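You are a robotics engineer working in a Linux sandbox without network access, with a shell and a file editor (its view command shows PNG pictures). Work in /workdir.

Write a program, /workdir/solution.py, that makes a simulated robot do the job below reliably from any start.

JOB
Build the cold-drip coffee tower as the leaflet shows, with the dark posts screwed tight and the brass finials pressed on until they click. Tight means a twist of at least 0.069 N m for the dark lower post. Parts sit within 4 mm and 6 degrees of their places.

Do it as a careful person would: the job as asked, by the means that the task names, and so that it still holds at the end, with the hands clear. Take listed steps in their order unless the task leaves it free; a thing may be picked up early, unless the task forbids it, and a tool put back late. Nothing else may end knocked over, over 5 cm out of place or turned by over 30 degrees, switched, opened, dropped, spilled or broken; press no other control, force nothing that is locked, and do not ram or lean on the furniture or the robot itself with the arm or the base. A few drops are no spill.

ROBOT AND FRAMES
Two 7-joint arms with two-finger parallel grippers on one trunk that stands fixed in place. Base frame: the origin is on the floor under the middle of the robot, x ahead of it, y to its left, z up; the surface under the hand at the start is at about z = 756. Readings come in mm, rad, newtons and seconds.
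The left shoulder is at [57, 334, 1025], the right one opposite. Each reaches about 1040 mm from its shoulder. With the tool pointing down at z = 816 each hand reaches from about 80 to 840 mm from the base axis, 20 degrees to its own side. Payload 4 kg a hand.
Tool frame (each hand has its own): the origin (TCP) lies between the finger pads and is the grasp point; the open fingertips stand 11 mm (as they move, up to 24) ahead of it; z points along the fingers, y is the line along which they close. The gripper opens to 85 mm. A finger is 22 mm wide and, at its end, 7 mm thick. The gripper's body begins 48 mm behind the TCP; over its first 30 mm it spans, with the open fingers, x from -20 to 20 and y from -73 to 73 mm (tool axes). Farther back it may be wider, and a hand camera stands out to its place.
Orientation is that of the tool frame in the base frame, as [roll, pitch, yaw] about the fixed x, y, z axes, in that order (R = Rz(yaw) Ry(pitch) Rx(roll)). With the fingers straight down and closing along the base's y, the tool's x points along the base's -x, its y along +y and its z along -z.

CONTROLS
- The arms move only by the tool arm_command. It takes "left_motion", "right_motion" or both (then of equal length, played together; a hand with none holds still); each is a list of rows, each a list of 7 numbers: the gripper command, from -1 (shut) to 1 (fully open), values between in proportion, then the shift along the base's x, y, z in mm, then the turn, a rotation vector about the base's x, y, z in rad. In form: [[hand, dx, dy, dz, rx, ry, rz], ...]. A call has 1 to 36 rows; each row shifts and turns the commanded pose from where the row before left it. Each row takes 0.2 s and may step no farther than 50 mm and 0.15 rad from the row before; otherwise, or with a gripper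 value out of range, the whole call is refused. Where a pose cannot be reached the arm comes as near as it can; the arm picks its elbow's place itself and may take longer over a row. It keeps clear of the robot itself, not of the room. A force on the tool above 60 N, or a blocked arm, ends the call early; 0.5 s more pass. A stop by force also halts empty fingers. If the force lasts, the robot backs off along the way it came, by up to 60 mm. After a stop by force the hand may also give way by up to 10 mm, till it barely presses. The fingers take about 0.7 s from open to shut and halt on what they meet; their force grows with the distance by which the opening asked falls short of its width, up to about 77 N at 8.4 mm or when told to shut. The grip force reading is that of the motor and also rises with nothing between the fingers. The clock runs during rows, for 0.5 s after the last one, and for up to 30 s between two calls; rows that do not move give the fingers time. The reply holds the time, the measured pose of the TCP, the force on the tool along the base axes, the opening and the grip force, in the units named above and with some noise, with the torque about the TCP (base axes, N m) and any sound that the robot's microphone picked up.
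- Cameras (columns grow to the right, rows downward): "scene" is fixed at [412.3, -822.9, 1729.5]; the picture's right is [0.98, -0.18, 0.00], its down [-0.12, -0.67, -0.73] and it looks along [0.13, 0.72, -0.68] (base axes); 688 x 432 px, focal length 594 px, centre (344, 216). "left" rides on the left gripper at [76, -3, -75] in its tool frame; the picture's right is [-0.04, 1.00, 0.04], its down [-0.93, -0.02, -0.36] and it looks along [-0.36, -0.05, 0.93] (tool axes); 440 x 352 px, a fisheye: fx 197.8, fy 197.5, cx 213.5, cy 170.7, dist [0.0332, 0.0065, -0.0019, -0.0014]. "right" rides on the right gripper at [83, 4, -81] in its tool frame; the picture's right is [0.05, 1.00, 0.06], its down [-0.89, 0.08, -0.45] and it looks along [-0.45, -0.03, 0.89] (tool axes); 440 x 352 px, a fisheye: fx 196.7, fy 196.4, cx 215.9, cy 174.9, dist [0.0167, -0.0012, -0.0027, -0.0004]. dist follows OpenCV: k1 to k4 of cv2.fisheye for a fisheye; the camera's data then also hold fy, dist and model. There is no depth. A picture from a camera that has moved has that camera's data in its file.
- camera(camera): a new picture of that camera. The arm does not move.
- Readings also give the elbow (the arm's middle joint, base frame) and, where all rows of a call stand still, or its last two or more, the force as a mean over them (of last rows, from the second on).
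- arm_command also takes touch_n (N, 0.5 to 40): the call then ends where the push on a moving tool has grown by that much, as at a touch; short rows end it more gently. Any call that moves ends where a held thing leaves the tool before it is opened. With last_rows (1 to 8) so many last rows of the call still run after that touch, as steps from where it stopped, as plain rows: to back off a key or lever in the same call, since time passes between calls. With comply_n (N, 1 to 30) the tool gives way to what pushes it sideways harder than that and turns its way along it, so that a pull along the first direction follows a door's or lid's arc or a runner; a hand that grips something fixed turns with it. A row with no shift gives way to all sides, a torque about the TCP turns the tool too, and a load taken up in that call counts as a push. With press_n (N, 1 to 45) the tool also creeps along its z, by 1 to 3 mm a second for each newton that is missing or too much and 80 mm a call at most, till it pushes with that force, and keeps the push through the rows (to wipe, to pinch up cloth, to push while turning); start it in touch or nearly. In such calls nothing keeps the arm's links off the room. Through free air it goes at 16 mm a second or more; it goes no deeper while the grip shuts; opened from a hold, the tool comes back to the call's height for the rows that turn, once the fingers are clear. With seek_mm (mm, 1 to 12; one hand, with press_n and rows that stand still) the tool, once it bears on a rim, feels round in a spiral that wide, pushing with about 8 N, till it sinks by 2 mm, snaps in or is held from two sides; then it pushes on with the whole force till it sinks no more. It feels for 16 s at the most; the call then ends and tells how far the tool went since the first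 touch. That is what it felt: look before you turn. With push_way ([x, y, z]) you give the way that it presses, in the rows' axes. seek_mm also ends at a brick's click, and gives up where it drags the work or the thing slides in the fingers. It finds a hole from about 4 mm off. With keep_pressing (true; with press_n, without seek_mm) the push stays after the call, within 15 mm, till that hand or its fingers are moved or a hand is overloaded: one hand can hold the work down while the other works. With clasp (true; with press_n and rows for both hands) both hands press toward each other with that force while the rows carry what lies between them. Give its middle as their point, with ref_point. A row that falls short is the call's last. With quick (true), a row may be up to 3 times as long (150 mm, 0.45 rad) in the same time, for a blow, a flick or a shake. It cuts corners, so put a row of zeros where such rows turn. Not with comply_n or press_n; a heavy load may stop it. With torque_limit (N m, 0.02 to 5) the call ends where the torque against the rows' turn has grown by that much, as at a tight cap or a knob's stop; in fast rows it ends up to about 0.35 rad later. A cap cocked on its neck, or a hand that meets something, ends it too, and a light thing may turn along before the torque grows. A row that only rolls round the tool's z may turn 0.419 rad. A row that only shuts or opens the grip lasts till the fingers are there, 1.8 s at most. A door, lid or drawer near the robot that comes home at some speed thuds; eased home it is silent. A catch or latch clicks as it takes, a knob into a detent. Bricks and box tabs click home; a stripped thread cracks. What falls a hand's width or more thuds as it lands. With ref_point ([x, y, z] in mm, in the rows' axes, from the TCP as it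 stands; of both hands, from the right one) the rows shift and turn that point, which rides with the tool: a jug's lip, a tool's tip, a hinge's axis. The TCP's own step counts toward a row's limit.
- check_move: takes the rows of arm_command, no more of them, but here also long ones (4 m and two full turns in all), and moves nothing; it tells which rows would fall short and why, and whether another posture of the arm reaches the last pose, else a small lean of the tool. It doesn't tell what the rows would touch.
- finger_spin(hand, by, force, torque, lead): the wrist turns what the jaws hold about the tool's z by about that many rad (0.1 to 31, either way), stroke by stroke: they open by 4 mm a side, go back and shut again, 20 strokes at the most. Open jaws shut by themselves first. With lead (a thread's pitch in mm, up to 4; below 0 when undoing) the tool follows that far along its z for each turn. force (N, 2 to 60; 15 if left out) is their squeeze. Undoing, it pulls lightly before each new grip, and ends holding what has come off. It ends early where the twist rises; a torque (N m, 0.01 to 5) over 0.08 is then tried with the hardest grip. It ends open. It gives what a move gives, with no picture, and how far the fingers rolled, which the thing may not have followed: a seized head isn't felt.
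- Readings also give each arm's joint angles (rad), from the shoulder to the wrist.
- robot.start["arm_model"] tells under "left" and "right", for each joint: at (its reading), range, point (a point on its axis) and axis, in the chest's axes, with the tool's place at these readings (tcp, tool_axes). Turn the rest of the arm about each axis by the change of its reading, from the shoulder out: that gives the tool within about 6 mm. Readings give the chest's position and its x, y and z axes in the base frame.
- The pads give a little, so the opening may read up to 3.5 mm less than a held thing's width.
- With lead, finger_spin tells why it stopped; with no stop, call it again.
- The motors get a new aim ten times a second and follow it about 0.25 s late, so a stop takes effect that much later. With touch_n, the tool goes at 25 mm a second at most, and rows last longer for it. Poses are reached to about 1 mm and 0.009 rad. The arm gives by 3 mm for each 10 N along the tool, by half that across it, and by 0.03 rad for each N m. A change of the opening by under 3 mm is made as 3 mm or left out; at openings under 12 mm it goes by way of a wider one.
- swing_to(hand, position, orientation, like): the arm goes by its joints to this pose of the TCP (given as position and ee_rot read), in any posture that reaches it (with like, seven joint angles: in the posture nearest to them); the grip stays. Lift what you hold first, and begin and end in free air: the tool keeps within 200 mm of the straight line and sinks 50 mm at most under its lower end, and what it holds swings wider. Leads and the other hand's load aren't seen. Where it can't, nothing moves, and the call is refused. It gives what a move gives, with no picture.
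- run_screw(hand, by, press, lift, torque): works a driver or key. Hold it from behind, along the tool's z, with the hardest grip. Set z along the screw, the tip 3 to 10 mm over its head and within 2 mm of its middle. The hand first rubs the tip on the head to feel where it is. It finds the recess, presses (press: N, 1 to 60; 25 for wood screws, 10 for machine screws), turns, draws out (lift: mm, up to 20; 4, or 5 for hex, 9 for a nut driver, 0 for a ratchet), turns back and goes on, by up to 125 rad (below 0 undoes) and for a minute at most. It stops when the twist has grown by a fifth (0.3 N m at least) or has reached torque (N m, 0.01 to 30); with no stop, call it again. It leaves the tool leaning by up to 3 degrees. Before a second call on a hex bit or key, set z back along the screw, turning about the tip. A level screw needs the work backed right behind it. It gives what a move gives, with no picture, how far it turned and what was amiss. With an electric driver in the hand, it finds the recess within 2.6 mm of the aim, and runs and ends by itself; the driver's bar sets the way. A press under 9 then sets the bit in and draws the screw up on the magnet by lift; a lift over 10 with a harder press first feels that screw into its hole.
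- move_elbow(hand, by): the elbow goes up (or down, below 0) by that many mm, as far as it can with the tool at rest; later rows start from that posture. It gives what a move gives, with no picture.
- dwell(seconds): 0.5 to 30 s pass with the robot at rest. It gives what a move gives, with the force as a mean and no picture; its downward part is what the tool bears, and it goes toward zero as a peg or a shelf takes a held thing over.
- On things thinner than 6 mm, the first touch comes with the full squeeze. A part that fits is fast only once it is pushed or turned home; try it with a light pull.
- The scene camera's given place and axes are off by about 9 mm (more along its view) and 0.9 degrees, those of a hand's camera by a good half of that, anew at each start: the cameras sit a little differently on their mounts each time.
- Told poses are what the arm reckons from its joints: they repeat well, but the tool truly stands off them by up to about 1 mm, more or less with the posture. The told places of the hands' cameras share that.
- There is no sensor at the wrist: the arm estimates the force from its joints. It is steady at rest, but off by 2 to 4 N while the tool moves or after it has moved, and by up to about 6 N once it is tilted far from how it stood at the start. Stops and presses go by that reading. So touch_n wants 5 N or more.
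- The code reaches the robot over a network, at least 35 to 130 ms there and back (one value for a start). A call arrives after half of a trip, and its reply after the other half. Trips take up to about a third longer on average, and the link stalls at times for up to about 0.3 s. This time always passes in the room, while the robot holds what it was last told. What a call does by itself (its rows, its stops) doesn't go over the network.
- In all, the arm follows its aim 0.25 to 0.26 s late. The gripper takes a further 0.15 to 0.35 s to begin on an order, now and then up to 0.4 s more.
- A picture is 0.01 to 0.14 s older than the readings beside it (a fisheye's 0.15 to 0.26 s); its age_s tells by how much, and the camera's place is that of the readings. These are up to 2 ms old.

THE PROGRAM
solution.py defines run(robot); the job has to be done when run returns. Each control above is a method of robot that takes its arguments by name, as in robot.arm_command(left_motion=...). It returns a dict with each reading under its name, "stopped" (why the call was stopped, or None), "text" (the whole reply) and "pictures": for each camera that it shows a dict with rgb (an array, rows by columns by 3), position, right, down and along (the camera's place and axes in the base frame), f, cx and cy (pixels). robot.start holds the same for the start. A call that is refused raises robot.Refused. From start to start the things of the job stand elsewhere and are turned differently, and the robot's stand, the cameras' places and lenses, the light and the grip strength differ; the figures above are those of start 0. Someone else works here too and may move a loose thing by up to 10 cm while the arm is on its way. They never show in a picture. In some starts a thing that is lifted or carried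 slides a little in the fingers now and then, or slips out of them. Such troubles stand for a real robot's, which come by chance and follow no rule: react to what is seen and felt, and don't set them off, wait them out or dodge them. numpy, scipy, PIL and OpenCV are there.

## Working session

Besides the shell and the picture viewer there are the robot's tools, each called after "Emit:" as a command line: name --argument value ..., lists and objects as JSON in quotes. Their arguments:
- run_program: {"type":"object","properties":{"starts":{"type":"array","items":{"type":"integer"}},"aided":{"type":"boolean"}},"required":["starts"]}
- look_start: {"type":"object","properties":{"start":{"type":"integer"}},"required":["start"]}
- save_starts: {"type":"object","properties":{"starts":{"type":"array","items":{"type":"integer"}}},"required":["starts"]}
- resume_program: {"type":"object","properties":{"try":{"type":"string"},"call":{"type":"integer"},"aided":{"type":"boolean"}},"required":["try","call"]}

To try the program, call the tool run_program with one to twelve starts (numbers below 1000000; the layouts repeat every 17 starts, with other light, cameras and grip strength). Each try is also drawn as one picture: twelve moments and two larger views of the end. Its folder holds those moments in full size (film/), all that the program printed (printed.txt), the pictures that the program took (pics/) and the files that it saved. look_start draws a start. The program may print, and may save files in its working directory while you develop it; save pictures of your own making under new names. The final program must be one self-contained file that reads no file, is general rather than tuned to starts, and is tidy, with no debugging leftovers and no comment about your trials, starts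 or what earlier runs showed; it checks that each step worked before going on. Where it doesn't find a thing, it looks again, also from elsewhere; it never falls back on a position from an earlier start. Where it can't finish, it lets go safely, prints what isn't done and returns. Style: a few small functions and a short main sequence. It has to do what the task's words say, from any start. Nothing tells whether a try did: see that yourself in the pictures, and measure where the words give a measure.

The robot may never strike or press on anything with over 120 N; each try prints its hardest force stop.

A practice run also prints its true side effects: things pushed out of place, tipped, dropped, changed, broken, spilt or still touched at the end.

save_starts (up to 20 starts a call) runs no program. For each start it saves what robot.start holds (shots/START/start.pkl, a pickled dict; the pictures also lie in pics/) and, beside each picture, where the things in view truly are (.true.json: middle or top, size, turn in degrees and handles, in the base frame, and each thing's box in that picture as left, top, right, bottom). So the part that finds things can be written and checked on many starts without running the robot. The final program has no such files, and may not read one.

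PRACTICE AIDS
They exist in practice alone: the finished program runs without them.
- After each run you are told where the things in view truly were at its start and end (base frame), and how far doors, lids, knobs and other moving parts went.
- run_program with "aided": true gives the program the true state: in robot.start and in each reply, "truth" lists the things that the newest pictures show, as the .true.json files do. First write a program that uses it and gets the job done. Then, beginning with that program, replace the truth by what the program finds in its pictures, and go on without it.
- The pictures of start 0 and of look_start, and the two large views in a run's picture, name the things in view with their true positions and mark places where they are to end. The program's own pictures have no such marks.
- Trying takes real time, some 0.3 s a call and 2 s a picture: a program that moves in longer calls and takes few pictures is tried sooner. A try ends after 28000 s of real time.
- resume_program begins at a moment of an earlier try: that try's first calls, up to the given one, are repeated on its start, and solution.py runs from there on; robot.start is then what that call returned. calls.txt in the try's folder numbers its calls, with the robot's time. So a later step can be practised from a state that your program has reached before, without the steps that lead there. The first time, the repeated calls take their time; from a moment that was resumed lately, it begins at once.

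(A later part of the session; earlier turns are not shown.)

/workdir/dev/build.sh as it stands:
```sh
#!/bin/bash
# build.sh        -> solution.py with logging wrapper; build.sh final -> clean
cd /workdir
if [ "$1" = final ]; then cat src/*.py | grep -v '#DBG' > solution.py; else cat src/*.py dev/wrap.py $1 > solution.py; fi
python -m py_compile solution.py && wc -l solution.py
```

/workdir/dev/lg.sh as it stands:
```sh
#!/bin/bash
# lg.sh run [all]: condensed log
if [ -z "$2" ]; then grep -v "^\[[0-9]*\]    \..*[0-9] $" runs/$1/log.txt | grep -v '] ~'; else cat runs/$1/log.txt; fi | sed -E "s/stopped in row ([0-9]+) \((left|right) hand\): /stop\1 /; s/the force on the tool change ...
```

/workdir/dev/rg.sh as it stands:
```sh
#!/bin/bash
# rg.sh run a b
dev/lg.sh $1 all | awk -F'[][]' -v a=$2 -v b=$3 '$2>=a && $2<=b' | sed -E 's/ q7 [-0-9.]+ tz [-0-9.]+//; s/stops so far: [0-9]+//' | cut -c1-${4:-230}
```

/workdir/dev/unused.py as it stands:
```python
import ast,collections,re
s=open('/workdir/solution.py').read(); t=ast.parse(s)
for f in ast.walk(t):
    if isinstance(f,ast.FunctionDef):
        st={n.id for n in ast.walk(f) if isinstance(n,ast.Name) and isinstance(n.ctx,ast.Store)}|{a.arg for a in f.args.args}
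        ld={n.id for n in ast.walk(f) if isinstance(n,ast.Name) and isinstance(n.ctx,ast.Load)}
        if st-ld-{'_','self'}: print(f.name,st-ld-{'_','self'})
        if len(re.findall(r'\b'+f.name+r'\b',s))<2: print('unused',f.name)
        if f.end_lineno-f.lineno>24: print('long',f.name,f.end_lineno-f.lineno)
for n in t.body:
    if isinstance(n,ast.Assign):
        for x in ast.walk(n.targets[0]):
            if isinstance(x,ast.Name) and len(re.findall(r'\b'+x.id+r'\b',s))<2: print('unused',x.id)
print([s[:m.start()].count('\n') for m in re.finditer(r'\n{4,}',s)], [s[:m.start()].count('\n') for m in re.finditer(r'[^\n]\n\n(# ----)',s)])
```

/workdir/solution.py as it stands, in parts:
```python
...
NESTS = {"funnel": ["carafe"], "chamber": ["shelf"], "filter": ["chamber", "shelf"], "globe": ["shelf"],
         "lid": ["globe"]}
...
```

```bash
cd /workdir && dev/rg.sh 027_start67 0 200 | cut -c1-200 | grep -v '\. [lr] [0-9]*r g[0-9]* t.*[0-9] $' | head -70
```

```text
[6] tower [-0.2 -0.1 -0. ] -0.01 0.62 T[ 0.3 -0.4 0.4]
[6] placed [-1.5 -2.3 6.4] [ 5.2 -0.8] 7.38 0.46 T[-2.2 -5.2 10. ]t28
[6] SETBACK it does not sit in its place
[9] . move_e r {by: 150} t1049 [ 548.3 -136.3 974.4] F [ 1.8 -0.2 1.6] w 64.0 0.0 
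[15] tower [-0. -0.2 -0. ] -0.0 0.67 T[ 0.4 -0.3 0.4]
[21] revisit funnel [-4.7 -9.2 8.6] 0.39 T[ 0.4 -1.2 2.8]t28
[27] revisit funnel [-0.3 -1.8 3.2] 0.5 T[ 0.4 0.2 -0.2]t28
[27] == funnel right 2.57 tilt 30.0 [ 544.2 -147.9 865.4] [ 549.2 -137. 853.6]
[29] seen [ 0.5 -0.4 -0. ] 0.5 T[-0.1 0.6 -0.2]t28
[30] . r 9r g63 {touch_n: 8} t1092 [ 549.3 -135.5 896.7] F [ 2. -1.5 0.3] w 64.0 0.1 
[32] load [ 0.7 -0. 0. ] [0, 0, 0] 0.5 T[ 0.8 -0.3 -0.2]t27
[35] seat [-0.2 -0. -0. ] -0.23 0.61 T[ 0.6 -0.2 0.4]
[35] load [0, 0, 0] [0, 0, 0] 0.5 T[ 0.9 0.2 -0.1]t3
[37] . r 17r g43 {touch_n: 7} t1106 [ 547.2 -134.4 888.7] F [ 2.2 -0.3 2.3] w 50.7 43.0 ["stop14 TOUCH"]
[37] gap [ 0.5 -0.1 1.1]
[40] . move_e r {by: 150} t1112 [ 547.2 -134.1 949. ] F [ 2.4 -0.3 0.1] w 63.6 0.0 
[46] tower [ 0.3 0. -0. ] 0.17 0.68 T[ 0. -0.3 0.4]
[46] placed [ 0.1 -0.1 0. ] [-0.1 0.5] 0.2 0.69 T[ 0.4 -0. 0.4]
[48] . swing_ r t1131 [ 215.2 -639.9 1179.9] F [ 0.7 -0.7 0.2] w 63.6 0.0 
[54] tower [0.4 0.1 0. ] -0.3 0.67 T[-0.3 -0.4 0.4]
[60] ~ revisit shelf [ 0.3 0.2 -0. ] 0.65 T[-0.2 0.7 -0. ]
[60] == shelf left 0.5 tilt 0.0 [554.2 175.3 778. ] [ 549.4 -136.6 893.6]
[62] seen [ 0.1 -0.3 0. ] 0.46 T[-0.2 1. -0. ]
[63] . l 7r g71 {touch_n: 8} t1165 [579.6 134.7 790.9] F [1.5 0.7 0.5] w 71.4 0.0 
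[65] load [0.1 0.5 0.1] [0, 0, 0] 0.44 T[-0.3 1.2 -0. ]
[68] seat [-0.7 0.4 -0. ] -0.02 0.59 T[ 0.4 -0.9 0.4]
[68] SLID [0, 0, 11] [0, 0, 0] 0.31 T[ 0.3 -0.8 -5.4]t5
[68] TURNED -2.5 0.36
[70] . l 36r g51 {touch_n: 7} t1179 [ 517.4 -101.2 952.3] F [ 2. 0.3 -0.1] w 59.3 43.0 ["stop9 TOUCH"]
[70] gap [ 0.1 0.3 45.5]
[71] . l 15r g51 {press_n: 10} t1183 [ 517.8 -101.5 945.2] F [0.6 4. 8.5] w 59.3 43.5 
[71] sought [ 0.5 -0. 38.4]
[73] seat [-0.5 0.3 -0. ] -0.01 0.58 T[ 0.2 -0.8 0.4]
[73] load [0, 0, 1] [0, 0, 0] 0.27 T[-0.2 -0.3 -3.6]t3
[73] TURNED 1.39 0.31
[75] . l 34r g51 {touch_n: 7} t1189 [517.6 -99.8 942.3] F [ 0.8 0.1 -0.3] w 59.3 43.0 ["stop8 TOUCH"]
[75] gap [-0.5 0.9 35.5]
[76] . l 15r g51 {press_n: 10} t1193 [ 517.5 -100.2 912.4] F [-2. 4.3 7.5] w 59.3 43.1 
[76] sought [-0.6 0.5 5.6]
[77] . l 3r g51 {press_n: 10, seek_mm: 4} t1206 [ 516.8 -100.5 909.6] F [-1.7 2.4 0.9] w 59.3 43.0 [went: [-0.7, -0.5, -2.7], stop3 it sank and bears again, or is held from two sides; the commanded po
[77] sought [-1.3 0.2 2.8]
[80] . move_e l {by: 150} t1212 [ 517.8 -101. 949.7] F [ 1.8 1. -0.7] w 71.8 0.1 
[86] tower [0.7 0.4 0. ] 2.25 0.57 T[-1. 0.2 0.4]
[86] placed [ 0.2 -0.1 1.1] [0.2 0.1] 1.18 0.51 T[-0.1 0.2 0.4]
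[89] cpu 13.79
```

```bash
cd /workdir && dev/build.sh final && python dev/unused.py; awk 'length>120' solution.py; dev/build.sh; cp -r src old/src_028; grep -c "def fit_tower\|^NESTS" solution.py
```

```text
1596 solution.py
long edges 30
unused run
long survey 25
[258] []
1683 solution.py
2
```

Emit:
run_program --starts '[70,71,72,73,74,75,76,77,78,79,80,81]'

```text
start 70: the program ran to its end; ended at 1839 s after 598 calls; force stops 0; side effects: none; picture: runs/028_start70/film.png
truly, at the start (base frame, mm): tower base middle [624.0, -32.0, 778.0], turned -100.0 degrees; pale upper post middle [575.0, -183.0, 824.0], turned -100.0 degrees; pale upper post middle [574.0, -250.0, 824.0], turned -102.0 degrees; pale upper post middle [564.0, -302.0, 824.0], turned -96.0 degrees; round shelf middle [740.0, 126.0, 778.0], turned -100.0 degrees; round shelf middle [601.0, 266.0, 778.0], turned -2.0 degrees; small glass carafe middle [563.0, 128.0, 800.0], turned -100.0 degrees; china funnel middle [614.0, -293.0, 774.0], turned -122.0 degrees; glass brew chamber middle [689.0, -241.0, 801.0], turned -47.0 degrees; lift-out filter middle [467.0, -352.0, 807.0], turned -85.0 degrees; glass water globe middle [799.0, 264.0, 806.0], turned -100.0 degrees; globe lid middle [664.0, -379.0, 776.0], turned -148.0 degrees; dark lower post middle [502.0, -171.0, 832.0], turned -100.0 degrees; brass finial middle [764.0, -331.0, 762.0], turned 46.0 degrees; dark lower post middle [507.0, -225.0, 832.0], turned -77.0 degrees; brass finial middle [418.0, -321.0, 762.0], turned -165.0 degrees
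truly, at the end (base frame, mm): tower base middle [625.0, -32.0, 778.0], turned -103.0 degrees; pale upper post middle [607.0, 26.0, 957.0], turned -113.0 degrees; pale upper post middle [584.0, -77.0, 957.0], turned -155.0 degrees; pale upper post middle [685.0, -46.0, 957.0], turned -119.0 degrees; round shelf middle [626.0, -32.0, 1006.0], turned -103.0 degrees; round shelf middle [625.0, -33.0, 890.0], turned 137.0 degrees; small glass carafe middle [625.0, -31.0, 820.0], turned 119.0 degrees; glass brew chamber middle [626.0, -33.0, 918.0], turned -91.0 degrees; lift-out filter middle [626.0, -33.0, 927.0], turned -148.0 degrees; glass water globe middle [626.0, -32.0, 1038.0], turned -164.0 degrees; globe lid middle [627.0, -32.0, 1088.0], turned 170.0 degrees; dark lower post middle [583.0, -77.0, 852.0], turned 11.0 degrees; brass finial middle [607.0, 26.0, 1022.0], turned 42.0 degrees; dark lower post middle [607.0, 26.0, 852.0], turned 93.0 degrees; brass finial middle [685.0, -46.0, 1022.0], turned 1.0 degrees; dark lower post middle [684.0, -46.0, 852.0], turned -104.0 degrees

start 71: the program ran to its end; ended at 1820 s after 625 calls; force stops 0; side effects: none; picture: runs/028_start71/film.png
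truly, at the start (base frame, mm): tower base middle [495.0, 94.0, 774.0], turned -89.0 degrees; pale upper post middle [470.0, -88.0, 821.0], turned -81.0 degrees; pale upper post middle [450.0, -125.0, 821.0], turned -139.0 degrees; pale upper post middle [494.0, -175.0, 821.0], turned 0.0 degrees; round shelf middle [584.0, 277.0, 773.0], turned -89.0 degrees; round shelf middle [438.0, 372.0, 773.0], turned -59.0 degrees; small glass carafe middle [402.0, 246.0, 796.0], turned -89.0 degrees; china funnel middle [517.0, -249.0, 769.0], turned 24.0 degrees; glass brew chamber middle [640.0, 71.0, 797.0], turned -170.0 degrees; lift-out filter middle [419.0, -238.0, 803.0], turned -58.0 degrees; glass water globe middle [617.0, 429.0, 802.0], turned -89.0 degrees; globe lid middle [647.0, -177.0, 771.0], turned -110.0 degrees; dark lower post middle [397.0, -70.0, 829.0], turned -89.0 degrees; brass finial middle [363.0, -206.0, 769.0], turned -83.0 degrees; dark lower post middle [401.0, -105.0, 829.0], turned 11.0 degrees; brass finial middle [477.0, -276.0, 769.0], turned -4.0 degrees
truly, at the end (base frame, mm): tower base middle [495.0, 94.0, 774.0], turned -89.0 degrees; pale upper post middle [462.0, 148.0, 959.0], turned -70.0 degrees; pale upper post middle [559.0, 96.0, 959.0], turned -58.0 degrees; pale upper post middle [465.0, 39.0, 959.0], turned -48.0 degrees; round shelf middle [495.0, 94.0, 890.0], turned -89.0 degrees; round shelf middle [496.0, 94.0, 1009.0], turned 31.0 degrees; small glass carafe middle [496.0, 95.0, 817.0], turned 133.0 degrees; glass brew chamber middle [496.0, 94.0, 918.0], turned -138.0 degrees; lift-out filter middle [496.0, 93.0, 928.0], turned -26.0 degrees; glass water globe middle [496.0, 94.0, 1043.0], turned -59.0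 degrees; globe lid middle [497.0, 95.0, 1095.0], turned -8.0 degrees; dark lower post middle [465.0, 39.0, 850.0], turned 101.0 degrees; brass finial middle [558.0, 96.0, 1026.0], turned -133.0 degrees; dark lower post middle [462.0, 148.0, 850.0], turned 102.0 degrees; brass finial middle [466.0, 39.0, 1026.0], turned 78.0 degrees; dark lower post middle [559.0, 96.0, 851.0], turned 49.0 degrees

start 72: the program ran to its end; ended at 2001 s after 667 calls; force stops 0; side effects: none; picture: runs/028_start72/film.png
truly, at the start (base frame, mm): tower base middle [619.0, 118.0, 779.0], turned -83.0 degrees; pale upper post middle [605.0, -56.0, 827.0], turned -14.0 degrees; pale upper post middle [630.0, -95.0, 827.0], turned 45.0 degrees; pale upper post middle [615.0, -183.0, 827.0], turned 157.0 degrees; round shelf middle [687.0, 314.0, 778.0], turned -83.0 degrees; round shelf middle [508.0, 413.0, 778.0], turned -153.0 degrees; small glass carafe middle [507.0, 261.0, 801.0], turned -83.0 degrees; china funnel middle [855.0, -144.0, 762.0], turned 5.0 degrees; glass brew chamber middle [792.0, 41.0, 803.0], turned -73.0 degrees; lift-out filter middle [514.0, -165.0, 809.0], turned 7.0 degrees; glass water globe middle [703.0, 472.0, 808.0], turned -83.0 degrees; globe lid middle [737.0, -52.0, 776.0], turned 15.0 degrees; dark lower post middle [524.0, -64.0, 836.0], turned 153.0 degrees; brass finial middle [661.0, -167.0, 773.0], turned -139.0 degrees; dark lower post middle [548.0, -135.0, 836.0], turned -177.0 degrees; brass finial middle [749.0, -135.0, 773.0], turned -81.0 degrees
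truly, at the end (base frame, mm): tower base middle [620.0, 118.0, 779.0], turned -82.0 degrees; pale upper post middle [580.0, 169.0, 968.0], turned 3.0 degrees; pale upper post middle [684.0, 127.0, 968.0], turned 53.0 degrees; pale upper post middle [595.0, 58.0, 968.0], turned 140.0 degrees; round shelf middle [620.0, 117.0, 897.0], turned -82.0 degrees; round shelf middle [621.0, 118.0, 1019.0], turned 38.0 degrees; small glass carafe middle [622.0, 117.0, 823.0], turned 36.0 degrees; glass brew chamber middle [621.0, 117.0, 926.0], turned -164.0 degrees; glass water globe middle [621.0, 118.0, 1053.0], turned -165.0 degrees; globe lid middle [621.0, 118.0, 1107.0], turned -18.0 degrees; dark lower post middle [595.0, 58.0, 857.0], turned -152.0 degrees; brass finial middle [580.0, 169.0, 1037.0], turned -151.0 degrees; dark lower post middle [580.0, 169.0, 857.0], turned -123.0 degrees; brass finial middle [595.0, 58.0, 1037.0], turned -62.0 degrees; dark lower post middle [684.0, 127.0, 857.0], turned 54.0 degrees; brass finial middle [684.0, 127.0, 1037.0], turned -155.0 degrees

start 73: the program ran to its end; ended at 2254 s after 743 calls; force stops 0; side effects: none; picture: runs/028_start73/film.png
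truly, at the start (base frame, mm): tower base middle [487.0, 72.0, 778.0], turned -93.0 degrees; pale upper post middle [440.0, -114.0, 827.0], turned 40.0 degrees; pale upper post middle [444.0, -168.0, 827.0], turned 170.0 degrees; pale upper post middle [456.0, -200.0, 827.0], turned 121.0 degrees; round shelf middle [591.0, 255.0, 777.0], turned -93.0 degrees; round shelf middle [421.0, 375.0, 777.0], turned -146.0 degrees; small glass carafe middle [401.0, 235.0, 801.0], turned -93.0 degrees; china funnel middle [672.0, -215.0, 767.0], turned -116.0 degrees; glass brew chamber middle [575.0, -85.0, 803.0], turned 78.0 degrees; lift-out filter middle [442.0, -294.0, 809.0], turned 88.0 degrees; glass water globe middle [636.0, 409.0, 808.0], turned -93.0 degrees; globe lid middle [578.0, -308.0, 775.0], turned 91.0 degrees; dark lower post middle [366.0, -113.0, 836.0], turned 171.0 degrees; brass finial middle [314.0, -159.0, 761.0], turned 109.0 degrees; dark lower post middle [350.0, -155.0, 836.0], turned 114.0 degrees; brass finial middle [608.0, -133.0, 773.0], turned -152.0 degrees
truly, at the end (base frame, mm): tower base middle [487.0, 71.0, 778.0], turned -93.0 degrees; pale upper post middle [458.0, 129.0, 970.0], turned 10.0 degrees; pale upper post middle [451.0, 16.0, 970.0], turned -84.0 degrees; pale upper post middle [553.0, 67.0, 970.0], turned -166.0 degrees; round shelf middle [487.0, 71.0, 898.0], turned 27.0 degrees; round shelf middle [488.0, 71.0, 1022.0], turned 26.0 degrees; small glass carafe middle [487.0, 70.0, 823.0], turned 103.0 degrees; glass brew chamber middle [488.0, 71.0, 928.0], turned 144.0 degrees; lift-out filter middle [488.0, 70.0, 938.0], turned 105.0 degrees; glass water globe middle [636.0, 409.0, 808.0], turned -93.0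 degrees; globe lid middle [578.0, -308.0, 775.0], turned 91.0 degrees; dark lower post middle [451.0, 16.0, 858.0], turned -93.0 degrees; brass finial middle [322.0, 162.0, 759.0], turned 90.0 degrees; dark lower post middle [553.0, 67.0, 858.0], turned 30.0 degrees; brass finial middle [451.0, 16.0, 1040.0], turned 114.0 degrees; dark lower post middle [458.0, 129.0, 858.0], turned -34.0 degrees
Not done: finial, finial, globe, lid. Stopped at the first of these: no hand can get at it.

start 74: the program ran to its end; ended at 1750 s after 591 calls; force stops 0; side effects: none; picture: runs/028_start74/film.png
truly, at the start (base frame, mm): tower base middle [561.0, 142.0, 773.0], turned -88.0 degrees; pale upper post middle [554.0, -36.0, 821.0], turned 125.0 degrees; pale upper post middle [544.0, -93.0, 821.0], turned 30.0 degrees; pale upper post middle [524.0, -144.0, 821.0], turned -103.0 degrees; round shelf middle [647.0, 328.0, 772.0], turned -88.0 degrees; round shelf middle [492.0, 425.0, 772.0], turned -24.0 degrees; small glass carafe middle [465.0, 293.0, 795.0], turned -88.0 degrees; china funnel middle [741.0, -134.0, 768.0], turned 166.0 degrees; glass brew chamber middle [688.0, 38.0, 797.0], turned -25.0 degrees; lift-out filter middle [661.0, -76.0, 803.0], turned 153.0 degrees; glass water globe middle [677.0, 482.0, 802.0], turned -88.0 degrees; globe lid middle [680.0, -197.0, 770.0], turned -167.0 degrees; dark lower post middle [444.0, -38.0, 829.0], turned -83.0 degrees; brass finial middle [596.0, -146.0, 768.0], turned -44.0 degrees; dark lower post middle [458.0, -74.0, 829.0], turned -86.0 degrees; brass finial middle [495.0, -221.0, 768.0], turned -105.0 degrees
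truly, at the end (base frame, mm): tower base middle [562.0, 144.0, 773.0], turned -88.0 degrees; pale upper post middle [533.0, 88.0, 960.0], turned 167.0 degrees; pale upper post middle [528.0, 198.0, 960.0], turned 92.0 degrees; pale upper post middle [626.0, 147.0, 960.0], turned -51.0 degrees; round shelf middle [563.0, 144.0, 890.0], turned 152.0 degrees; round shelf middle [562.0, 144.0, 1011.0], turned 152.0 degrees; small glass carafe middle [563.0, 144.0, 817.0], turned -66.0 degrees; glass brew chamber middle [563.0, 144.0, 919.0], turned 7.0 degrees; glass water globe middle [563.0, 144.0, 1044.0], turned -76.0 degrees; globe lid middle [563.0, 145.0, 1096.0], turned 167.0 degrees; dark lower post middle [528.0, 198.0, 850.0], turned 67.0 degrees; brass finial middle [626.0, 147.0, 1028.0], turned -101.0 degrees; dark lower post middle [533.0, 88.0, 850.0], turned 24.0 degrees; brass finial middle [533.0, 88.0, 1028.0], turned -82.0 degrees; dark lower post middle [626.0, 146.0, 850.0], turned 53.0 degrees; brass finial middle [528.0, 198.0, 1028.0], turned 33.0 degrees

start 75: the program ran to its end; ended at 1754 s after 610 calls; force stops 0; side effects: none; picture: runs/028_start75/film.png
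truly, at the start (base frame, mm): tower base middle [557.0, 137.0, 775.0], turned -81.0 degrees; pale upper post middle [560.0, -24.0, 822.0], turned -81.0 degrees; pale upper post middle [570.0, -67.0, 822.0], turned 153.0 degrees; pale upper post middle [570.0, -146.0, 822.0], turned 144.0 degrees; round shelf middle [616.0, 327.0, 774.0], turned -81.0 degrees; round shelf middle [449.0, 422.0, 774.0], turned 77.0 degrees; small glass carafe middle [445.0, 271.0, 797.0], turned -81.0 degrees; china funnel middle [601.0, -200.0, 771.0], turned -29.0 degrees; glass brew chamber middle [697.0, 90.0, 798.0], turned 159.0 degrees; lift-out filter middle [796.0, -87.0, 793.0], turned -38.0 degrees; glass water globe middle [626.0, 479.0, 803.0], turned -81.0 degrees; globe lid middle [734.0, -153.0, 772.0], turned 166.0 degrees; dark lower post middle [486.0, -36.0, 830.0], turned -81.0 degrees; brass finial middle [469.0, -99.0, 770.0], turned -174.0 degrees; dark lower post middle [502.0, -104.0, 830.0], turned -113.0 degrees; brass finial middle [529.0, -89.0, 770.0], turned -76.0 degrees
truly, at the end (base frame, mm): tower base middle [557.0, 137.0, 775.0], turned -80.0 degrees; pale upper post middle [536.0, 79.0, 957.0], turned -41.0 degrees; pale upper post middle [518.0, 184.0, 957.0], turned -168.0 degrees; pale upper post middle [618.0, 147.0, 957.0], turned 164.0 degrees; round shelf middle [558.0, 137.0, 889.0], turned 40.0 degrees; round shelf middle [557.0, 137.0, 1006.0], turned 160.0 degrees; small glass carafe middle [558.0, 137.0, 817.0], turned -61.0 degrees; glass brew chamber middle [559.0, 136.0, 916.0], turned 178.0 degrees; lift-out filter middle [559.0, 137.0, 926.0], turned -8.0 degrees; glass water globe middle [558.0, 137.0, 1038.0], turned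 -42.0 degrees; globe lid middle [559.0, 137.0, 1089.0], turned -94.0 degrees; dark lower post middle [518.0, 184.0, 850.0], turned 81.0 degrees; brass finial middle [536.0, 79.0, 1022.0], turned 96.0 degrees; dark lower post middle [536.0, 79.0, 850.0], turned 119.0 degrees; brass finial middle [518.0, 184.0, 1022.0], turned -56.0 degrees; dark lower post middle [618.0, 147.0, 850.0], turned -149.0 degrees

start 76: the program ran to its end; ended at 2139 s after 706 calls; force stops 0; side effects: none; picture: runs/028_start76/film.png
truly, at the start (base frame, mm): tower base middle [622.0, -114.0, 789.0], turned -95.0 degrees; pale upper post middle [586.0, -270.0, 836.0], turned -95.0 degrees; pale upper post middle [569.0, -323.0, 836.0], turned 79.0 degrees; pale upper post middle [561.0, -361.0, 836.0], turned 53.0 degrees; round shelf middle [725.0, 55.0, 788.0], turned -95.0 degrees; round shelf middle [586.0, 193.0, 788.0], turned -162.0 degrees; small glass carafe middle [546.0, 42.0, 811.0], turned -95.0 degrees; china funnel middle [663.0, -344.0, 785.0], turned 37.0 degrees; glass brew chamber middle [817.0, -201.0, 800.0], turned -86.0 degrees; lift-out filter middle [621.0, -466.0, 818.0], turned 93.0 degrees; glass water globe middle [772.0, 199.0, 817.0], turned -95.0 degrees; globe lid middle [701.0, -438.0, 787.0], turned -77.0 degrees; dark lower post middle [511.0, -264.0, 843.0], turned -95.0 degrees; brass finial middle [614.0, -304.0, 784.0], turned 157.0 degrees; dark lower post middle [501.0, -310.0, 843.0], turned -38.0 degrees; brass finial middle [723.0, -312.0, 784.0], turned -112.0 degrees
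truly, at the end (base frame, mm): tower base middle [621.0, -113.0, 789.0], turned -98.0 degrees; pale upper post middle [583.0, -161.0, 970.0], turned -7.0 degrees; pale upper post middle [598.0, -56.0, 970.0], turned 20.0 degrees; round shelf middle [621.0, -113.0, 1019.0], turned -98.0 degrees; round shelf middle [621.0, -114.0, 902.0], turned 142.0 degrees; small glass carafe middle [620.0, -113.0, 831.0], turned -14.0 degrees; glass brew chamber middle [620.0, -113.0, 930.0], turned -144.0 degrees; lift-out filter middle [620.0, -113.0, 940.0], turned 136.0 degrees; glass water globe middle [622.0, -114.0, 1051.0], turned -84.0 degrees; globe lid middle [622.0, -113.0, 1102.0], turned 5.0 degrees; dark lower post middle [583.0, -161.0, 864.0], turned 5.0 degrees; brass finial middle [583.0, -161.0, 1035.0], turned -85.0 degrees; dark lower post middle [598.0, -56.0, 864.0], turned -149.0 degrees; brass finial middle [682.0, -122.0, 1035.0], turned -71.0 degrees; brass finial middle [598.0, -56.0, 1035.0], turned -117.0 degrees

start 77: the program ran to its end; ended at 1978 s after 626 calls; force stops 0; side effects: none; picture: runs/028_start77/film.png
truly, at the start (base frame, mm): tower base middle [615.0, 54.0, 786.0], turned -85.0 degrees; pale upper post middle [605.0, -133.0, 834.0], turned -92.0 degrees; pale upper post middle [621.0, -183.0, 834.0], turned -77.0 degrees; pale upper post middle [590.0, -239.0, 834.0], turned 175.0 degrees; round shelf middle [689.0, 243.0, 785.0], turned -85.0 degrees; round shelf middle [526.0, 349.0, 785.0], turned -127.0 degrees; small glass carafe middle [511.0, 198.0, 808.0], turned -85.0 degrees; china funnel middle [805.0, -147.0, 781.0], turned 120.0 degrees; glass brew chamber middle [838.0, -63.0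, 801.0], turned 85.0 degrees; lift-out filter middle [661.0, -155.0, 816.0], turned -7.0 degrees; glass water globe middle [711.0, 397.0, 814.0], turned -85.0 degrees; globe lid middle [743.0, -279.0, 783.0], turned 36.0 degrees; dark lower post middle [531.0, -131.0, 842.0], turned -90.0 degrees; brass finial middle [713.0, -219.0, 781.0], turned -94.0 degrees; dark lower post middle [520.0, -185.0, 842.0], turned 86.0 degrees; brass finial middle [726.0, -113.0, 781.0], turned 61.0 degrees
truly, at the end (base frame, mm): tower base middle [616.0, 54.0, 786.0], turned -85.0 degrees; pale upper post middle [679.0, 59.0, 972.0], turned -86.0 degrees; pale upper post middle [580.0, 105.0, 972.0], turned -102.0 degrees; pale upper post middle [590.0, -4.0, 972.0], turned 141.0 degrees; round shelf middle [617.0, 54.0, 902.0], turned -85.0 degrees; round shelf middle [617.0, 54.0, 1022.0], turned 35.0 degrees; small glass carafe middle [618.0, 54.0, 829.0], turned 108.0 degrees; glass brew chamber middle [618.0, 54.0, 930.0], turned 179.0 degrees; lift-out filter middle [618.0, 55.0, 942.0], turned 8.0 degrees; glass water globe middle [618.0, 54.0, 1055.0], turned -140.0 degrees; globe lid middle [618.0, 55.0, 1107.0], turned 11.0 degrees; brass finial middle [590.0, -4.0, 1039.0], turned -88.0 degrees; dark lower post middle [679.0, 59.0, 863.0], turned -65.0 degrees; brass finial middle [580.0, 105.0, 1039.0], turned 77.0 degrees; dark lower post middle [590.0, -4.0, 863.0], turned 68.0 degrees; brass finial middle [679.0, 59.0, 1039.0], turned -61.0 degrees

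start 78: the program ran to its end; ended at 1751 s after 617 calls; force stops 0; side effects: none; picture: runs/028_start78/film.png
truly, at the start (base frame, mm): tower base middle [547.0, -76.0, 792.0], turned -91.0 degrees; pale upper post middle [521.0, -238.0, 839.0], turned -91.0 degrees; pale upper post middle [507.0, -299.0, 839.0], turned -31.0 degrees; pale upper post middle [534.0, -340.0, 839.0], turned 29.0 degrees; round shelf middle [640.0, 103.0, 791.0], turned -91.0 degrees; round shelf middle [497.0, 201.0, 791.0], turned -114.0 degrees; small glass carafe middle [459.0, 77.0, 814.0], turned -91.0 degrees; china funnel middle [668.0, -400.0, 787.0], turned -143.0 degrees; glass brew chamber middle [703.0, -178.0, 815.0], turned 177.0 degrees; lift-out filter middle [714.0, -305.0, 821.0], turned -131.0 degrees; glass water globe middle [677.0, 252.0, 820.0], turned -91.0 degrees; globe lid middle [627.0, -325.0, 789.0], turned 56.0 degrees; dark lower post middle [445.0, -236.0, 847.0], turned -91.0 degrees; brass finial middle [560.0, -397.0, 786.0], turned -170.0 degrees; dark lower post middle [421.0, -287.0, 847.0], turned 101.0 degrees; brass finial middle [427.0, -468.0, 775.0], turned -94.0 degrees
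truly, at the end (base frame, mm): tower base middle [548.0, -77.0, 792.0], turned -90.0 degrees; pale upper post middle [611.0, -77.0, 976.0], turned -151.0 degrees; pale upper post middle [517.0, -131.0, 976.0], turned -60.0 degrees; pale upper post middle [517.0, -22.0, 976.0], turned -13.0 degrees; round shelf middle [548.0, -76.0, 1025.0], turned -90.0 degrees; round shelf middle [548.0, -77.0, 907.0], turned 30.0 degrees; small glass carafe middle [549.0, -76.0, 834.0], turned -62.0 degrees; glass brew chamber middle [549.0, -77.0, 935.0], turned -154.0 degrees; glass water globe middle [549.0, -77.0, 1058.0], turned -82.0 degrees; globe lid middle [549.0, -76.0, 1110.0], turned 3.0 degrees; dark lower post middle [516.0, -131.0, 868.0], turned 119.0 degrees; brass finial middle [517.0, -131.0, 1042.0], turned -179.0 degrees; dark lower post middle [611.0, -77.0, 868.0], turned 11.0 degrees; brass finial middle [611.0, -77.0, 1042.0], turned -155.0 degrees; dark lower post middle [517.0, -22.0, 868.0], turned -96.0 degrees; brass finial middle [517.0, -22.0, 1042.0], turned 78.0 degrees

start 79: the program ran to its end; ended at 1522 s after 568 calls; force stops 0; side effects: none; picture: runs/028_start79/film.png
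truly, at the start (base frame, mm): tower base middle [528.0, -163.0, 788.0], turned -102.0 degrees; pale upper post middle [471.0, -316.0, 835.0], turned -102.0 degrees; pale upper post middle [461.0, -348.0, 835.0], turned 178.0 degrees; pale upper post middle [468.0, -418.0, 835.0], turned 124.0 degrees; round shelf middle [655.0, -6.0, 787.0], turned -102.0 degrees; round shelf middle [550.0, 141.0, 787.0], turned -120.0 degrees; small glass carafe middle [472.0, 5.0, 810.0], turned -102.0 degrees; china funnel middle [583.0, -457.0, 783.0], turned -100.0 degrees; glass brew chamber middle [657.0, -268.0, 811.0], turned 98.0 degrees; lift-out filter middle [665.0, -463.0, 806.0], turned 19.0 degrees; glass water globe middle [721.0, 134.0, 816.0], turned -102.0 degrees; globe lid middle [570.0, -536.0, 785.0], turned 51.0 degrees; dark lower post middle [396.0, -300.0, 843.0], turned -102.0 degrees; brass finial middle [534.0, -354.0, 783.0], turned 149.0 degrees; dark lower post middle [395.0, -358.0, 843.0], turned -40.0 degrees; brass finial middle [305.0, -513.0, 771.0], turned 110.0 degrees
truly, at the end (base frame, mm): tower base middle [528.0, -163.0, 788.0], turned -102.0 degrees; pale upper post middle [589.0, -176.0, 972.0], turned 176.0 degrees; pale upper post middle [509.0, -103.0, 972.0], turned 126.0 degrees; pale upper post middle [486.0, -209.0, 972.0], turned -138.0 degrees; round shelf middle [528.0, -163.0, 903.0], turned 138.0 degrees; round shelf middle [529.0, -162.0, 1022.0], turned -102.0 degrees; small glass carafe middle [528.0, -162.0, 831.0], turned -65.0 degrees; glass brew chamber middle [527.0, -162.0, 931.0], turned 175.0 degrees; lift-out filter middle [528.0, -163.0, 941.0], turned 96.0 degrees; glass water globe middle [529.0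, -162.0, 1055.0], turned 164.0 degrees; globe lid middle [528.0, -163.0, 1106.0], turned 68.0 degrees; dark lower post middle [486.0, -209.0, 864.0], turned -175.0 degrees; brass finial middle [486.0, -209.0, 1039.0], turned 147.0 degrees; dark lower post middle [509.0, -103.0, 864.0], turned 167.0 degrees; brass finial middle [590.0, -176.0, 1039.0], turned 144.0 degrees; dark lower post middle [589.0, -176.0, 864.0], turned 137.0 degrees

start 80: the program ran to its end; ended at 1861 s after 585 calls; force stops 0; side effects: none; picture: runs/028_start80/film.png
truly, at the start (base frame, mm): tower base middle [625.0, 98.0, 793.0], turned -88.0 degrees; pale upper post middle [579.0, -71.0, 843.0], turned -118.0 degrees; pale upper post middle [617.0, -122.0, 843.0], turned -129.0 degrees; pale upper post middle [599.0, -198.0, 843.0], turned 137.0 degrees; round shelf middle [712.0, 291.0, 792.0], turned -88.0 degrees; round shelf middle [559.0, 397.0, 792.0], turned -117.0 degrees; small glass carafe middle [524.0, 254.0, 816.0], turned -88.0 degrees; china funnel middle [765.0, -128.0, 788.0], turned -120.0 degrees; glass brew chamber middle [771.0, 69.0, 818.0], turned -95.0 degrees; lift-out filter middle [855.0, -181.0, 812.0], turned -34.0 degrees; glass water globe middle [743.0, 451.0, 823.0], turned -88.0 degrees; globe lid middle [690.0, -141.0, 790.0], turned 158.0 degrees; dark lower post middle [539.0, -80.0, 851.0], turned 21.0 degrees; brass finial middle [667.0, -265.0, 788.0], turned 168.0 degrees; dark lower post middle [536.0, -145.0, 851.0], turned 145.0 degrees; brass finial middle [553.0, -280.0, 788.0], turned 156.0 degrees
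truly, at the end (base frame, mm): tower base middle [625.0, 97.0, 793.0], turned -88.0 degrees; pale upper post middle [590.0, 153.0, 987.0], turned -96.0 degrees; pale upper post middle [594.0, 39.0, 987.0], turned -156.0 degrees; pale upper post middle [691.0, 100.0, 987.0], turned 179.0 degrees; round shelf middle [626.0, 97.0, 1039.0], turned -87.0 degrees; round shelf middle [625.0, 97.0, 914.0], turned 32.0 degrees; small glass carafe middle [624.0, 98.0, 838.0], turned -86.0 degrees; glass brew chamber middle [625.0, 98.0, 944.0], turned -82.0 degrees; lift-out filter middle [624.0, 97.0, 954.0], turned 68.0 degrees; glass water globe middle [626.0, 97.0, 1074.0], turned -56.0 degrees; globe lid middle [626.0, 96.0, 1128.0], turned 130.0 degrees; dark lower post middle [589.0, 153.0, 873.0], turned -171.0 degrees; brass finial middle [594.0, 39.0, 1057.0], turned 161.0 degrees; dark lower post middle [594.0, 39.0, 873.0], turned -113.0 degrees; brass finial middle [691.0, 100.0, 1057.0], turned 108.0 degrees; dark lower post middle [691.0, 100.0, 873.0], turned 92.0 degrees

start 81: the program ran to its end; ended at 1746 s after 608 calls; force stops 0; side effects: none; picture: runs/028_start81/film.png
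truly, at the start (base frame, mm): tower base middle [486.0, 35.0, 791.0], turned -101.0 degrees; pale upper post middle [431.0, -121.0, 839.0], turned -101.0 degrees; pale upper post middle [422.0, -153.0, 839.0], turned 88.0 degrees; pale upper post middle [417.0, -220.0, 839.0], turned -5.0 degrees; round shelf middle [611.0, 198.0, 790.0], turned -101.0 degrees; round shelf middle [502.0, 334.0, 790.0], turned 103.0 degrees; small glass carafe middle [426.0, 204.0, 813.0], turned -101.0 degrees; china funnel middle [642.0, -269.0, 775.0], turned -169.0 degrees; glass brew chamber middle [575.0, -109.0, 814.0], turned 78.0 degrees; lift-out filter middle [456.0, -166.0, 821.0], turned -46.0 degrees; glass water globe middle [675.0, 340.0, 819.0], turned -101.0 degrees; globe lid middle [348.0, -297.0, 788.0], turned -2.0 degrees; dark lower post middle [359.0, -129.0, 847.0], turned -105.0 degrees; brass finial middle [450.0, -273.0, 786.0], turned 19.0 degrees; dark lower post middle [350.0, -178.0, 847.0], turned 84.0 degrees; brass finial middle [288.0, -172.0, 774.0], turned 35.0 degrees
truly, at the end (base frame, mm): tower base middle [486.0, 36.0, 791.0], turned -100.0 degrees; pale upper post middle [549.0, 24.0, 977.0], turned -11.0 degrees; pale upper post middle [465.0, 95.0, 977.0], turned 167.0 degrees; pale upper post middle [445.0, -13.0, 977.0], turned 133.0 degrees; round shelf middle [486.0, 35.0, 907.0], turned 140.0 degrees; round shelf middle [486.0, 35.0, 1028.0], turned -100.0 degrees; small glass carafe middle [487.0, 36.0, 834.0], turned 89.0 degrees; glass brew chamber middle [486.0, 36.0, 936.0], turned 86.0 degrees; lift-out filter middle [487.0, 35.0, 946.0], turned -56.0 degrees; glass water globe middle [486.0, 35.0, 1061.0], turned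 178.0 degrees; globe lid middle [486.0, 34.0, 1113.0], turned -102.0 degrees; dark lower post middle [445.0, -13.0, 868.0], turned 106.0 degrees; brass finial middle [445.0, -13.0, 1045.0], turned 159.0 degrees; dark lower post middle [549.0, 25.0, 868.0], turned -5.0 degrees; brass finial middle [548.0, 24.0, 1045.0], turned 34.0 degrees; dark lower post middle [465.0, 95.0, 868.0], turned -1.0 degrees
```

```bash
cd /workdir && python dev/sm.py 028 | sed 's/ T?//g' | grep -v '^  <[a-z]* [a-z]* [0-9.]* t[0-9]*>|\?$' | cut -c1-900; echo; grep -n "torque_limit\|finger" runs/028_start71/log.txt | cut -c1-330
```

```text
## 70 q3 1.34 q7 2.99 setbacks 0 
  <ASIDEfinial right 7.43 t30>|
  <finial right 6.22 t30>|[523] load [-0.2 0.3 1.1] [0, 0, 0] 0.2
## 71 q3 1.68 q7 3.0 setbacks 0 
  <ASIDEfinial left 5.17 t30>|
  <finial left 3.19 t0>|[546] SLID [0, 0, 11] [0, 0, 0] 0.31|[548] gap [-0 -0.5 10.2]
## 72 q3 1.51 q7 2.89 setbacks 2 
  <shelf left 0.44 t0>|[262] gap [-0.8 -0.1 35.4]|[263] sought [-0.9 0.2 29.4]|[265] TURNED 1.94 0.45|[267] gap [-0.5 0.5 38]|[268] sought [-0.5 0.2 37.9]|[269] sought [-2.7 -0.3 11.3]|[271] TURNED -2.16 0.51|[273] gap [-0.3 0.4 36.8]|[274] sought [-0.5 0.2 34.7]|[275] sought [-1.6 0.1 -0.7]|
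  <pale post right 0.41 t30>|[372] . r 21r g10 t1300 [597.1 -3.9 1057] F [1.5 -0.4 0.8] w 3.2 0.7 [heard: thud, stop15 the held thing left the tool|[372] !! stop15 the held thing left the tool|[387] revisit pale post [0 0 0] 0|[387] found pale post [515.5 -27.9 771.3] 90.0 0.47|
  <pale post right 3.01 t90>|
  <finial right 3.73 t45>|[479] SLID [0, 0, 19] [0, 0, 0] 0.21|
  <finial left 3.96 t45>|[563] load [0, 0, -2] [0, 0, 0] 0.2|
  <globe left 0.31 t15>|[599] . l 11r g44 t1846 [700.6 472.4 1010.9] F [0.7 -1.7 1.2] w 43.5 0.1 [stop11 the held thing left the tool|[599] !! stop11 the held thing left the tool|[613] revisit globe [0 0 0] 0|[613] found globe [701 469.3 808.7] 0.0 0.73
## 73 q3 2.68 q7 2.87 setbacks 8 
  <shelf left 0.43 t0>|[264] gap [0.3 0.7 36.4]|[265] sought [0.6 0.8 28.7]|[269] gap [0.2 0.3 34.9]|[270] sought [0.3 0.8 29.3]|[271] sought [-1.1 1 -0.8]|
  <finial left 3.28 t0>|[489] . l 12r g13 t1512 [313.3 -160.6 892.1] F [2.7 -1.2 0.8] w 13.6 0.0 [stop10 the held thing left the tool|[489] !! stop10 the held thing left the tool|[505] revisit finial [0 0 0] 0|[513] found finial [526.7 -209.6 784.3] 0.0 0.36|[519] revisit finial [-9.5 -7.7 9.9] 0.18|[519] found finial [532.9 -203.6 772.5] 0.0 0.78|[519] !! no hand can get at it|[533] revisit finial [0 0 0] 0|[557] found finial [536.3 -201 784.3] 0.0 0.4|[557] !! no hand can get at it|[577] revisit finial [6 11.9 -1.7] 0.35|[577] revisit finial [-5.2 -2.5 -5.6] 0.35|[583] revisit finial [7.1 -19.3 -0] 0.26|[589] found finial [534.6 -195 784.3] 0.0 0.4|[595] revisit finial [0.3 1.1 -11.7] 0.35|[595] revisit finial [2.2 8.1 9.9] 0.18|[595] found finial [533.2 -203.2 772.5] 0.0 0.78|[595] !! no hand can get at it|[609] revisit finial [0 0 0] 0|[609] found finial [573.2 -306.8 798.6] 12.31 0.
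  <finial right 3.42 t15>|[641] seen [0.1 -1.4 0] 0.09|[641] !! it is not where it was|[655] revisit finial [7 -9.9 10] 0.16|[655] found finial [532.2 -202.1 784.3] 0.0 0.39|[661] revisit finial [-14.5 2.3 -1.7] 0.32|[661] revisit finial [0.8 -1.4 -0] 0.33|[667] revisit finial [14.6 -2.3 -9.9] 0.34|[667] !! no hand can get at it|[682] revisit finial [0 0 0] 0|[706] found finial [536.3 -201.1 784.3] 0.0 0.4
## 74 q3 1.44 q7 2.93 setbacks 0 
## 75 q3 1.48 q7 3.02 setbacks 1 
  <finial left 4.75 t45>|[509] load [0, 0, -2] [0, 0, 0] 0.24|
  <globe left 0.25 t15>|[542] seen [0 -0.5 -0] 0.05|[542] !! it is not where it was|[556] revisit globe [-3.1 1.5 -11] 0.01|[556] found globe [622.2 421.9 802.4] 0.0 0.66
## 76 q3 1.78 q7 3.0 setbacks 3 
  <funnel right 1.36 t0>|[223] seen [-0.3 0.6 0] 0.04|[223] !! it is not where it was|[237] revisit funnel [0.7 -0.2 11.1] 0.0|[237] found funnel [626.1 -422.7 784.6] 0.0 0.68|
  <shelf left 0.81 t12>|[285] gap [0.1 0.5 32.9]|[286] sought [-0.1 0.3 -0]|
  <shelf left 0.71 t24>|[439] TURNED -2.38 0.51|[441] gap [0.3 0.8 5.1]|[442] sought [-0.1 1.1 4.3]|
  <finial right 3.91 t45>|[461] seen [1.4 0.8 -0] 0.35|[464] load [0.5 0.2 -0.1] [0, 0, 0] 0.08|[468] SLID [0, 0, 17] [0, 0, 0] 0.12|[472] !! no hand can bring it to its place|
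  <finial left 5.05 t90>|[502] load [0, 0, -2] [0, 0, 0] 0.25|
  <finial right 4.17 t45>|[581] gap [0.4 -0 7.2]|[582] sought [0.6 0.4 7]|[583] sought [0.3 -0.4 7]|[584] sought [-0.2 -1.9 6.8]|[585] sought [-0.7 -3.3 6.9]|[589] gap [0.3 0.3 6.9]|[590] sought [0.4 0.4 6.6]|[591] sought [-0.2 -0.8 6.9]|[592] sought [-1.3 -1.7 7]|[593] sought [-1.8 -2.2 7]|[594] !! it does not go into its place|[597] SLID [0, 0, 5] [0, 0, 0] 0.44|[599] gap [0.1 0.2 7.2]|
## 77 q3 1.42 q7 2.83 setbacks 1 
  <carafe left 0.41 t0>|[199] seen [0.3 -0.2 -0] 0.07|[199] !! it is not where it was|[213] revisit carafe [-3.6 -0.2 11.5] 0.02|[213] found carafe [565.7 184.1 806.6] 0.0 0.72|
  <chamber right 1.47 t75>|[314] gap [-0.8 -0.7 3.7]|[315] sought [-0.7 -0.8 3.5]|
  <filter right 3.46 t15>|[341] gap [-0.1 -0.2 7.3]|[342] sought [0.2 0.4 1]|[351] placed [1.4 0.2 3.8] [-0.1 -1.3] 3.86 0.69|
  <pale post right 0.21 t15>|[367] gap [-0.5 -0.4 26.3]|[368] sought [-0.5 -0.8 -0.3]|
  <finial right 3.85 t45>|[510] load [0, 0, -2] [0, 0, 0] 0.26|
## 78 q3 1.42 q7 3.04 setbacks 0 
  <ASIDEfinial right 6.27 t45>|
  <shelf left 0.49 t0>|[279] SLID [0, 0, 4] [0, 0, 0] 0.3|[279] TURNED 4.4 0.46|[281] gap [-0.1 0.4 4.1]|
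  <finial right 3.13 t0>|[499] load [0, 0, -2] [0, 0, 0] 0.25|
  <lid right 2.24 t15>|[602] SLID [0, 0, 7] [0, 0, 0] 0.49|[604] gap [0.3 0.4 6.6]
## 79 q3 1.31 q7 2.94 setbacks 0 
  <finial right 3.07 t0>|[454] gap [0.2 0.2 -4.1]
## 80 q3 1.77 q7 2.84 setbacks 0 
  <dark post left 0.23 t15>|[116] load [0, 0, 0] [0, 0, 0] 0.26|[127] placed [0.1 0.2 -2] [-0 -0.6] 2.16 0.39|
  <shelf left 0.42 t0>|[265] gap [0.5 0.5 37]|[266] sought [-0.1 0.9 0.4]|
  <pale post right 0.41 t30>|[363] seen [0.6 -0.7 -0] 0.35|
  <pale post left 0.46 t30>|[390] seen [-0.8 -0.2 -0] 0.35|
  <finial left 3.65 t45>|[480] load [0, 0, 1] [0, 0, 0] 0.26|
  <finial left 3.87 t45>|[517] load [0, 0, -1] [0, 0, 0] 0.25|
  <globe left 0.47 t30>|[542] seen [0.1 1.1 0] 0.33
## 81 q3 3.06 q7 2.97 setbacks 0 
  <shelf left 0.45 t0>|[269] TURNED -1.97 0.56|[271] gap [-0.4 0.5 34.4]|[272] sought [-0.3 0.2 0.1]|
{'seen': [0.04, 0.35, 0.52], 'load': [0.08, 0.28, 0.46], 'seat': [0.46, 0.55, 0.65], 'tower': [0.56, 0.61, 0.69], 'placed': [0.39, 0.49, 0.61]}

110:[108]    . finger r  {'by': 31} t371 [462.8  38.8 891.4] F [-0.6  0.4 -0.5] w 25.4 0.1 q3 0.64 q7 -3.03 tz -0.04 ['fingers rolled: 12.741', 'strokes: 5']
112:[110]    . finger r  {'by': 31} t429 [462.3  39.2 890.5] F [ 0.5 -1.6  0.6] w 25.4 0.1 q3 0.32 q7 -1.86 tz 0.03 ['fingers rolled: 8.744', 'strokes: 5', 'stopped: the twist at the wrist rose to the torque asked for']
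115:[113]    . arm_co r 25r g0 {'press_n': 15, 'torque_limit': 0.14} t442 [463.   38.9 890.3] F [-3.1 -3.5 14.5] w 17.2 85.7 q3 -0.07 q7 -0.54 tz 0.12 
117:[114]    . arm_co r 25r g0 {'press_n': 15, 'torque_limit': 0.14} t444 [463.   38.9 890.3] F [-0.4 -0.3  0.2] w 17.2 85.9 q3 -0.07 q7 -0.54 tz 0.05 ['stopped in row 8 (right hand): the torque grew by the amount asked; the commanded pose is now the measured one']
119:[115]    . arm_co r 25r g0 {'press_n': 15, 'torque_limit': 0.14} t446 [463.   38.9 890.3] F [-0.4 -0.8  0.6] w 17.2 85.8 q3 -0.07 q7 -0.54 tz -0.02 ['stopped in row 8 (right hand): the torque grew by the amount asked; the commanded pose is now the measured one']
163:[155]    . finger l  {'by': 31} t610 [462.  148.2 889.5] F [ 0.3 -1.5 -0.5] w 25.4 0.1 q3 -1.22 q7 2.99 tz 0.09 ['fingers rolled: 16.406', 'strokes: 6']
165:[157]    . finger l  {'by': 31} t649 [461.5 148.4 888.5] F [-3.3  0.1  0. ] w 25.0 0.0 q3 -0.72 q7 1.48 tz 0.12 ['fingers rolled: 4.992', 'strokes: 4', 'stopped: the twist at the wrist rose to the torque asked for']
168:[160]    . arm_co l 25r g0 {'press_n': 15, 'torque_limit': 0.14} t662 [461.5 148.5 888.8] F [-0.6  0.   2.5] w 16.8 85.7 q3 -0.4 q7 0.5 tz 0.03 ['stopped in row 25 (left hand): the torque grew by the amount asked; the commanded pose is now the measured one']
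170:[161]    . arm_co l 25r g0 {'press_n': 15, 'torque_limit': 0.14} t664 [461.7 148.4 888.8] F [-1.4 -0.6  0.4] w 16.8 86.1 q3 -0.41 q7 0.52 tz 0.1 ['stopped in row 9 (left hand): the torque grew by the amount asked; the commanded pose is now the measured one']
172:[162]    . arm_co l 25r g0 {'press_n': 15, 'torque_limit': 0.14} t666 [461.7 148.5 888.8] F [-1.8 -1.6  0.9] w 16.8 85.7 q3 -0.41 q7 0.52 tz 0.09 ['stopped in row 9 (left hand): the torque grew by the amount asked; the commanded pose is now the measured one']
212:[198]    . finger l  {'by': 31} t810 [557.5  95.5 890.7] F [-1.2 -1.7  1.3] w 25.4 0.1 q3 -0.9 q7 2.91 tz 0.1 ['fingers rolled: 15.882', 'strokes: 6']
214:[200]    . finger l  {'by': 31} t851 [557.7  96.1 890. ] F [-1.   0.2  1.3] w 25.4 0.0 q3 -0.58 q7 1.73 tz 0.12 ['fingers rolled: 5.428', 'strokes: 4', 'stopped: the twist at the wrist rose to the torque asked for']
217:[203]    . arm_co l 25r g0 {'press_n': 15, 'torque_limit': 0.14} t861 [558.2  95.9 890.3] F [ 1.3  0.7 -0.4] w 17.2 85.1 q3 -0.15 q7 0.27 tz -0.06 ['stopped in row 10 (left hand): the torque grew by the amount asked; the commanded pose is now the measured one']
219:[204]    . arm_co l 25r g0 {'press_n': 15, 'torque_limit': 0.14} t863 [558.5  95.8 890.3] F [-1.9  1.8  2. ] w 17.2 85.9 q3 -0.16 q7 0.28 tz -0.03 ['stopped in row 9 (left hand): the torque grew by the amount asked; the commanded pose is now the measured one']
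```

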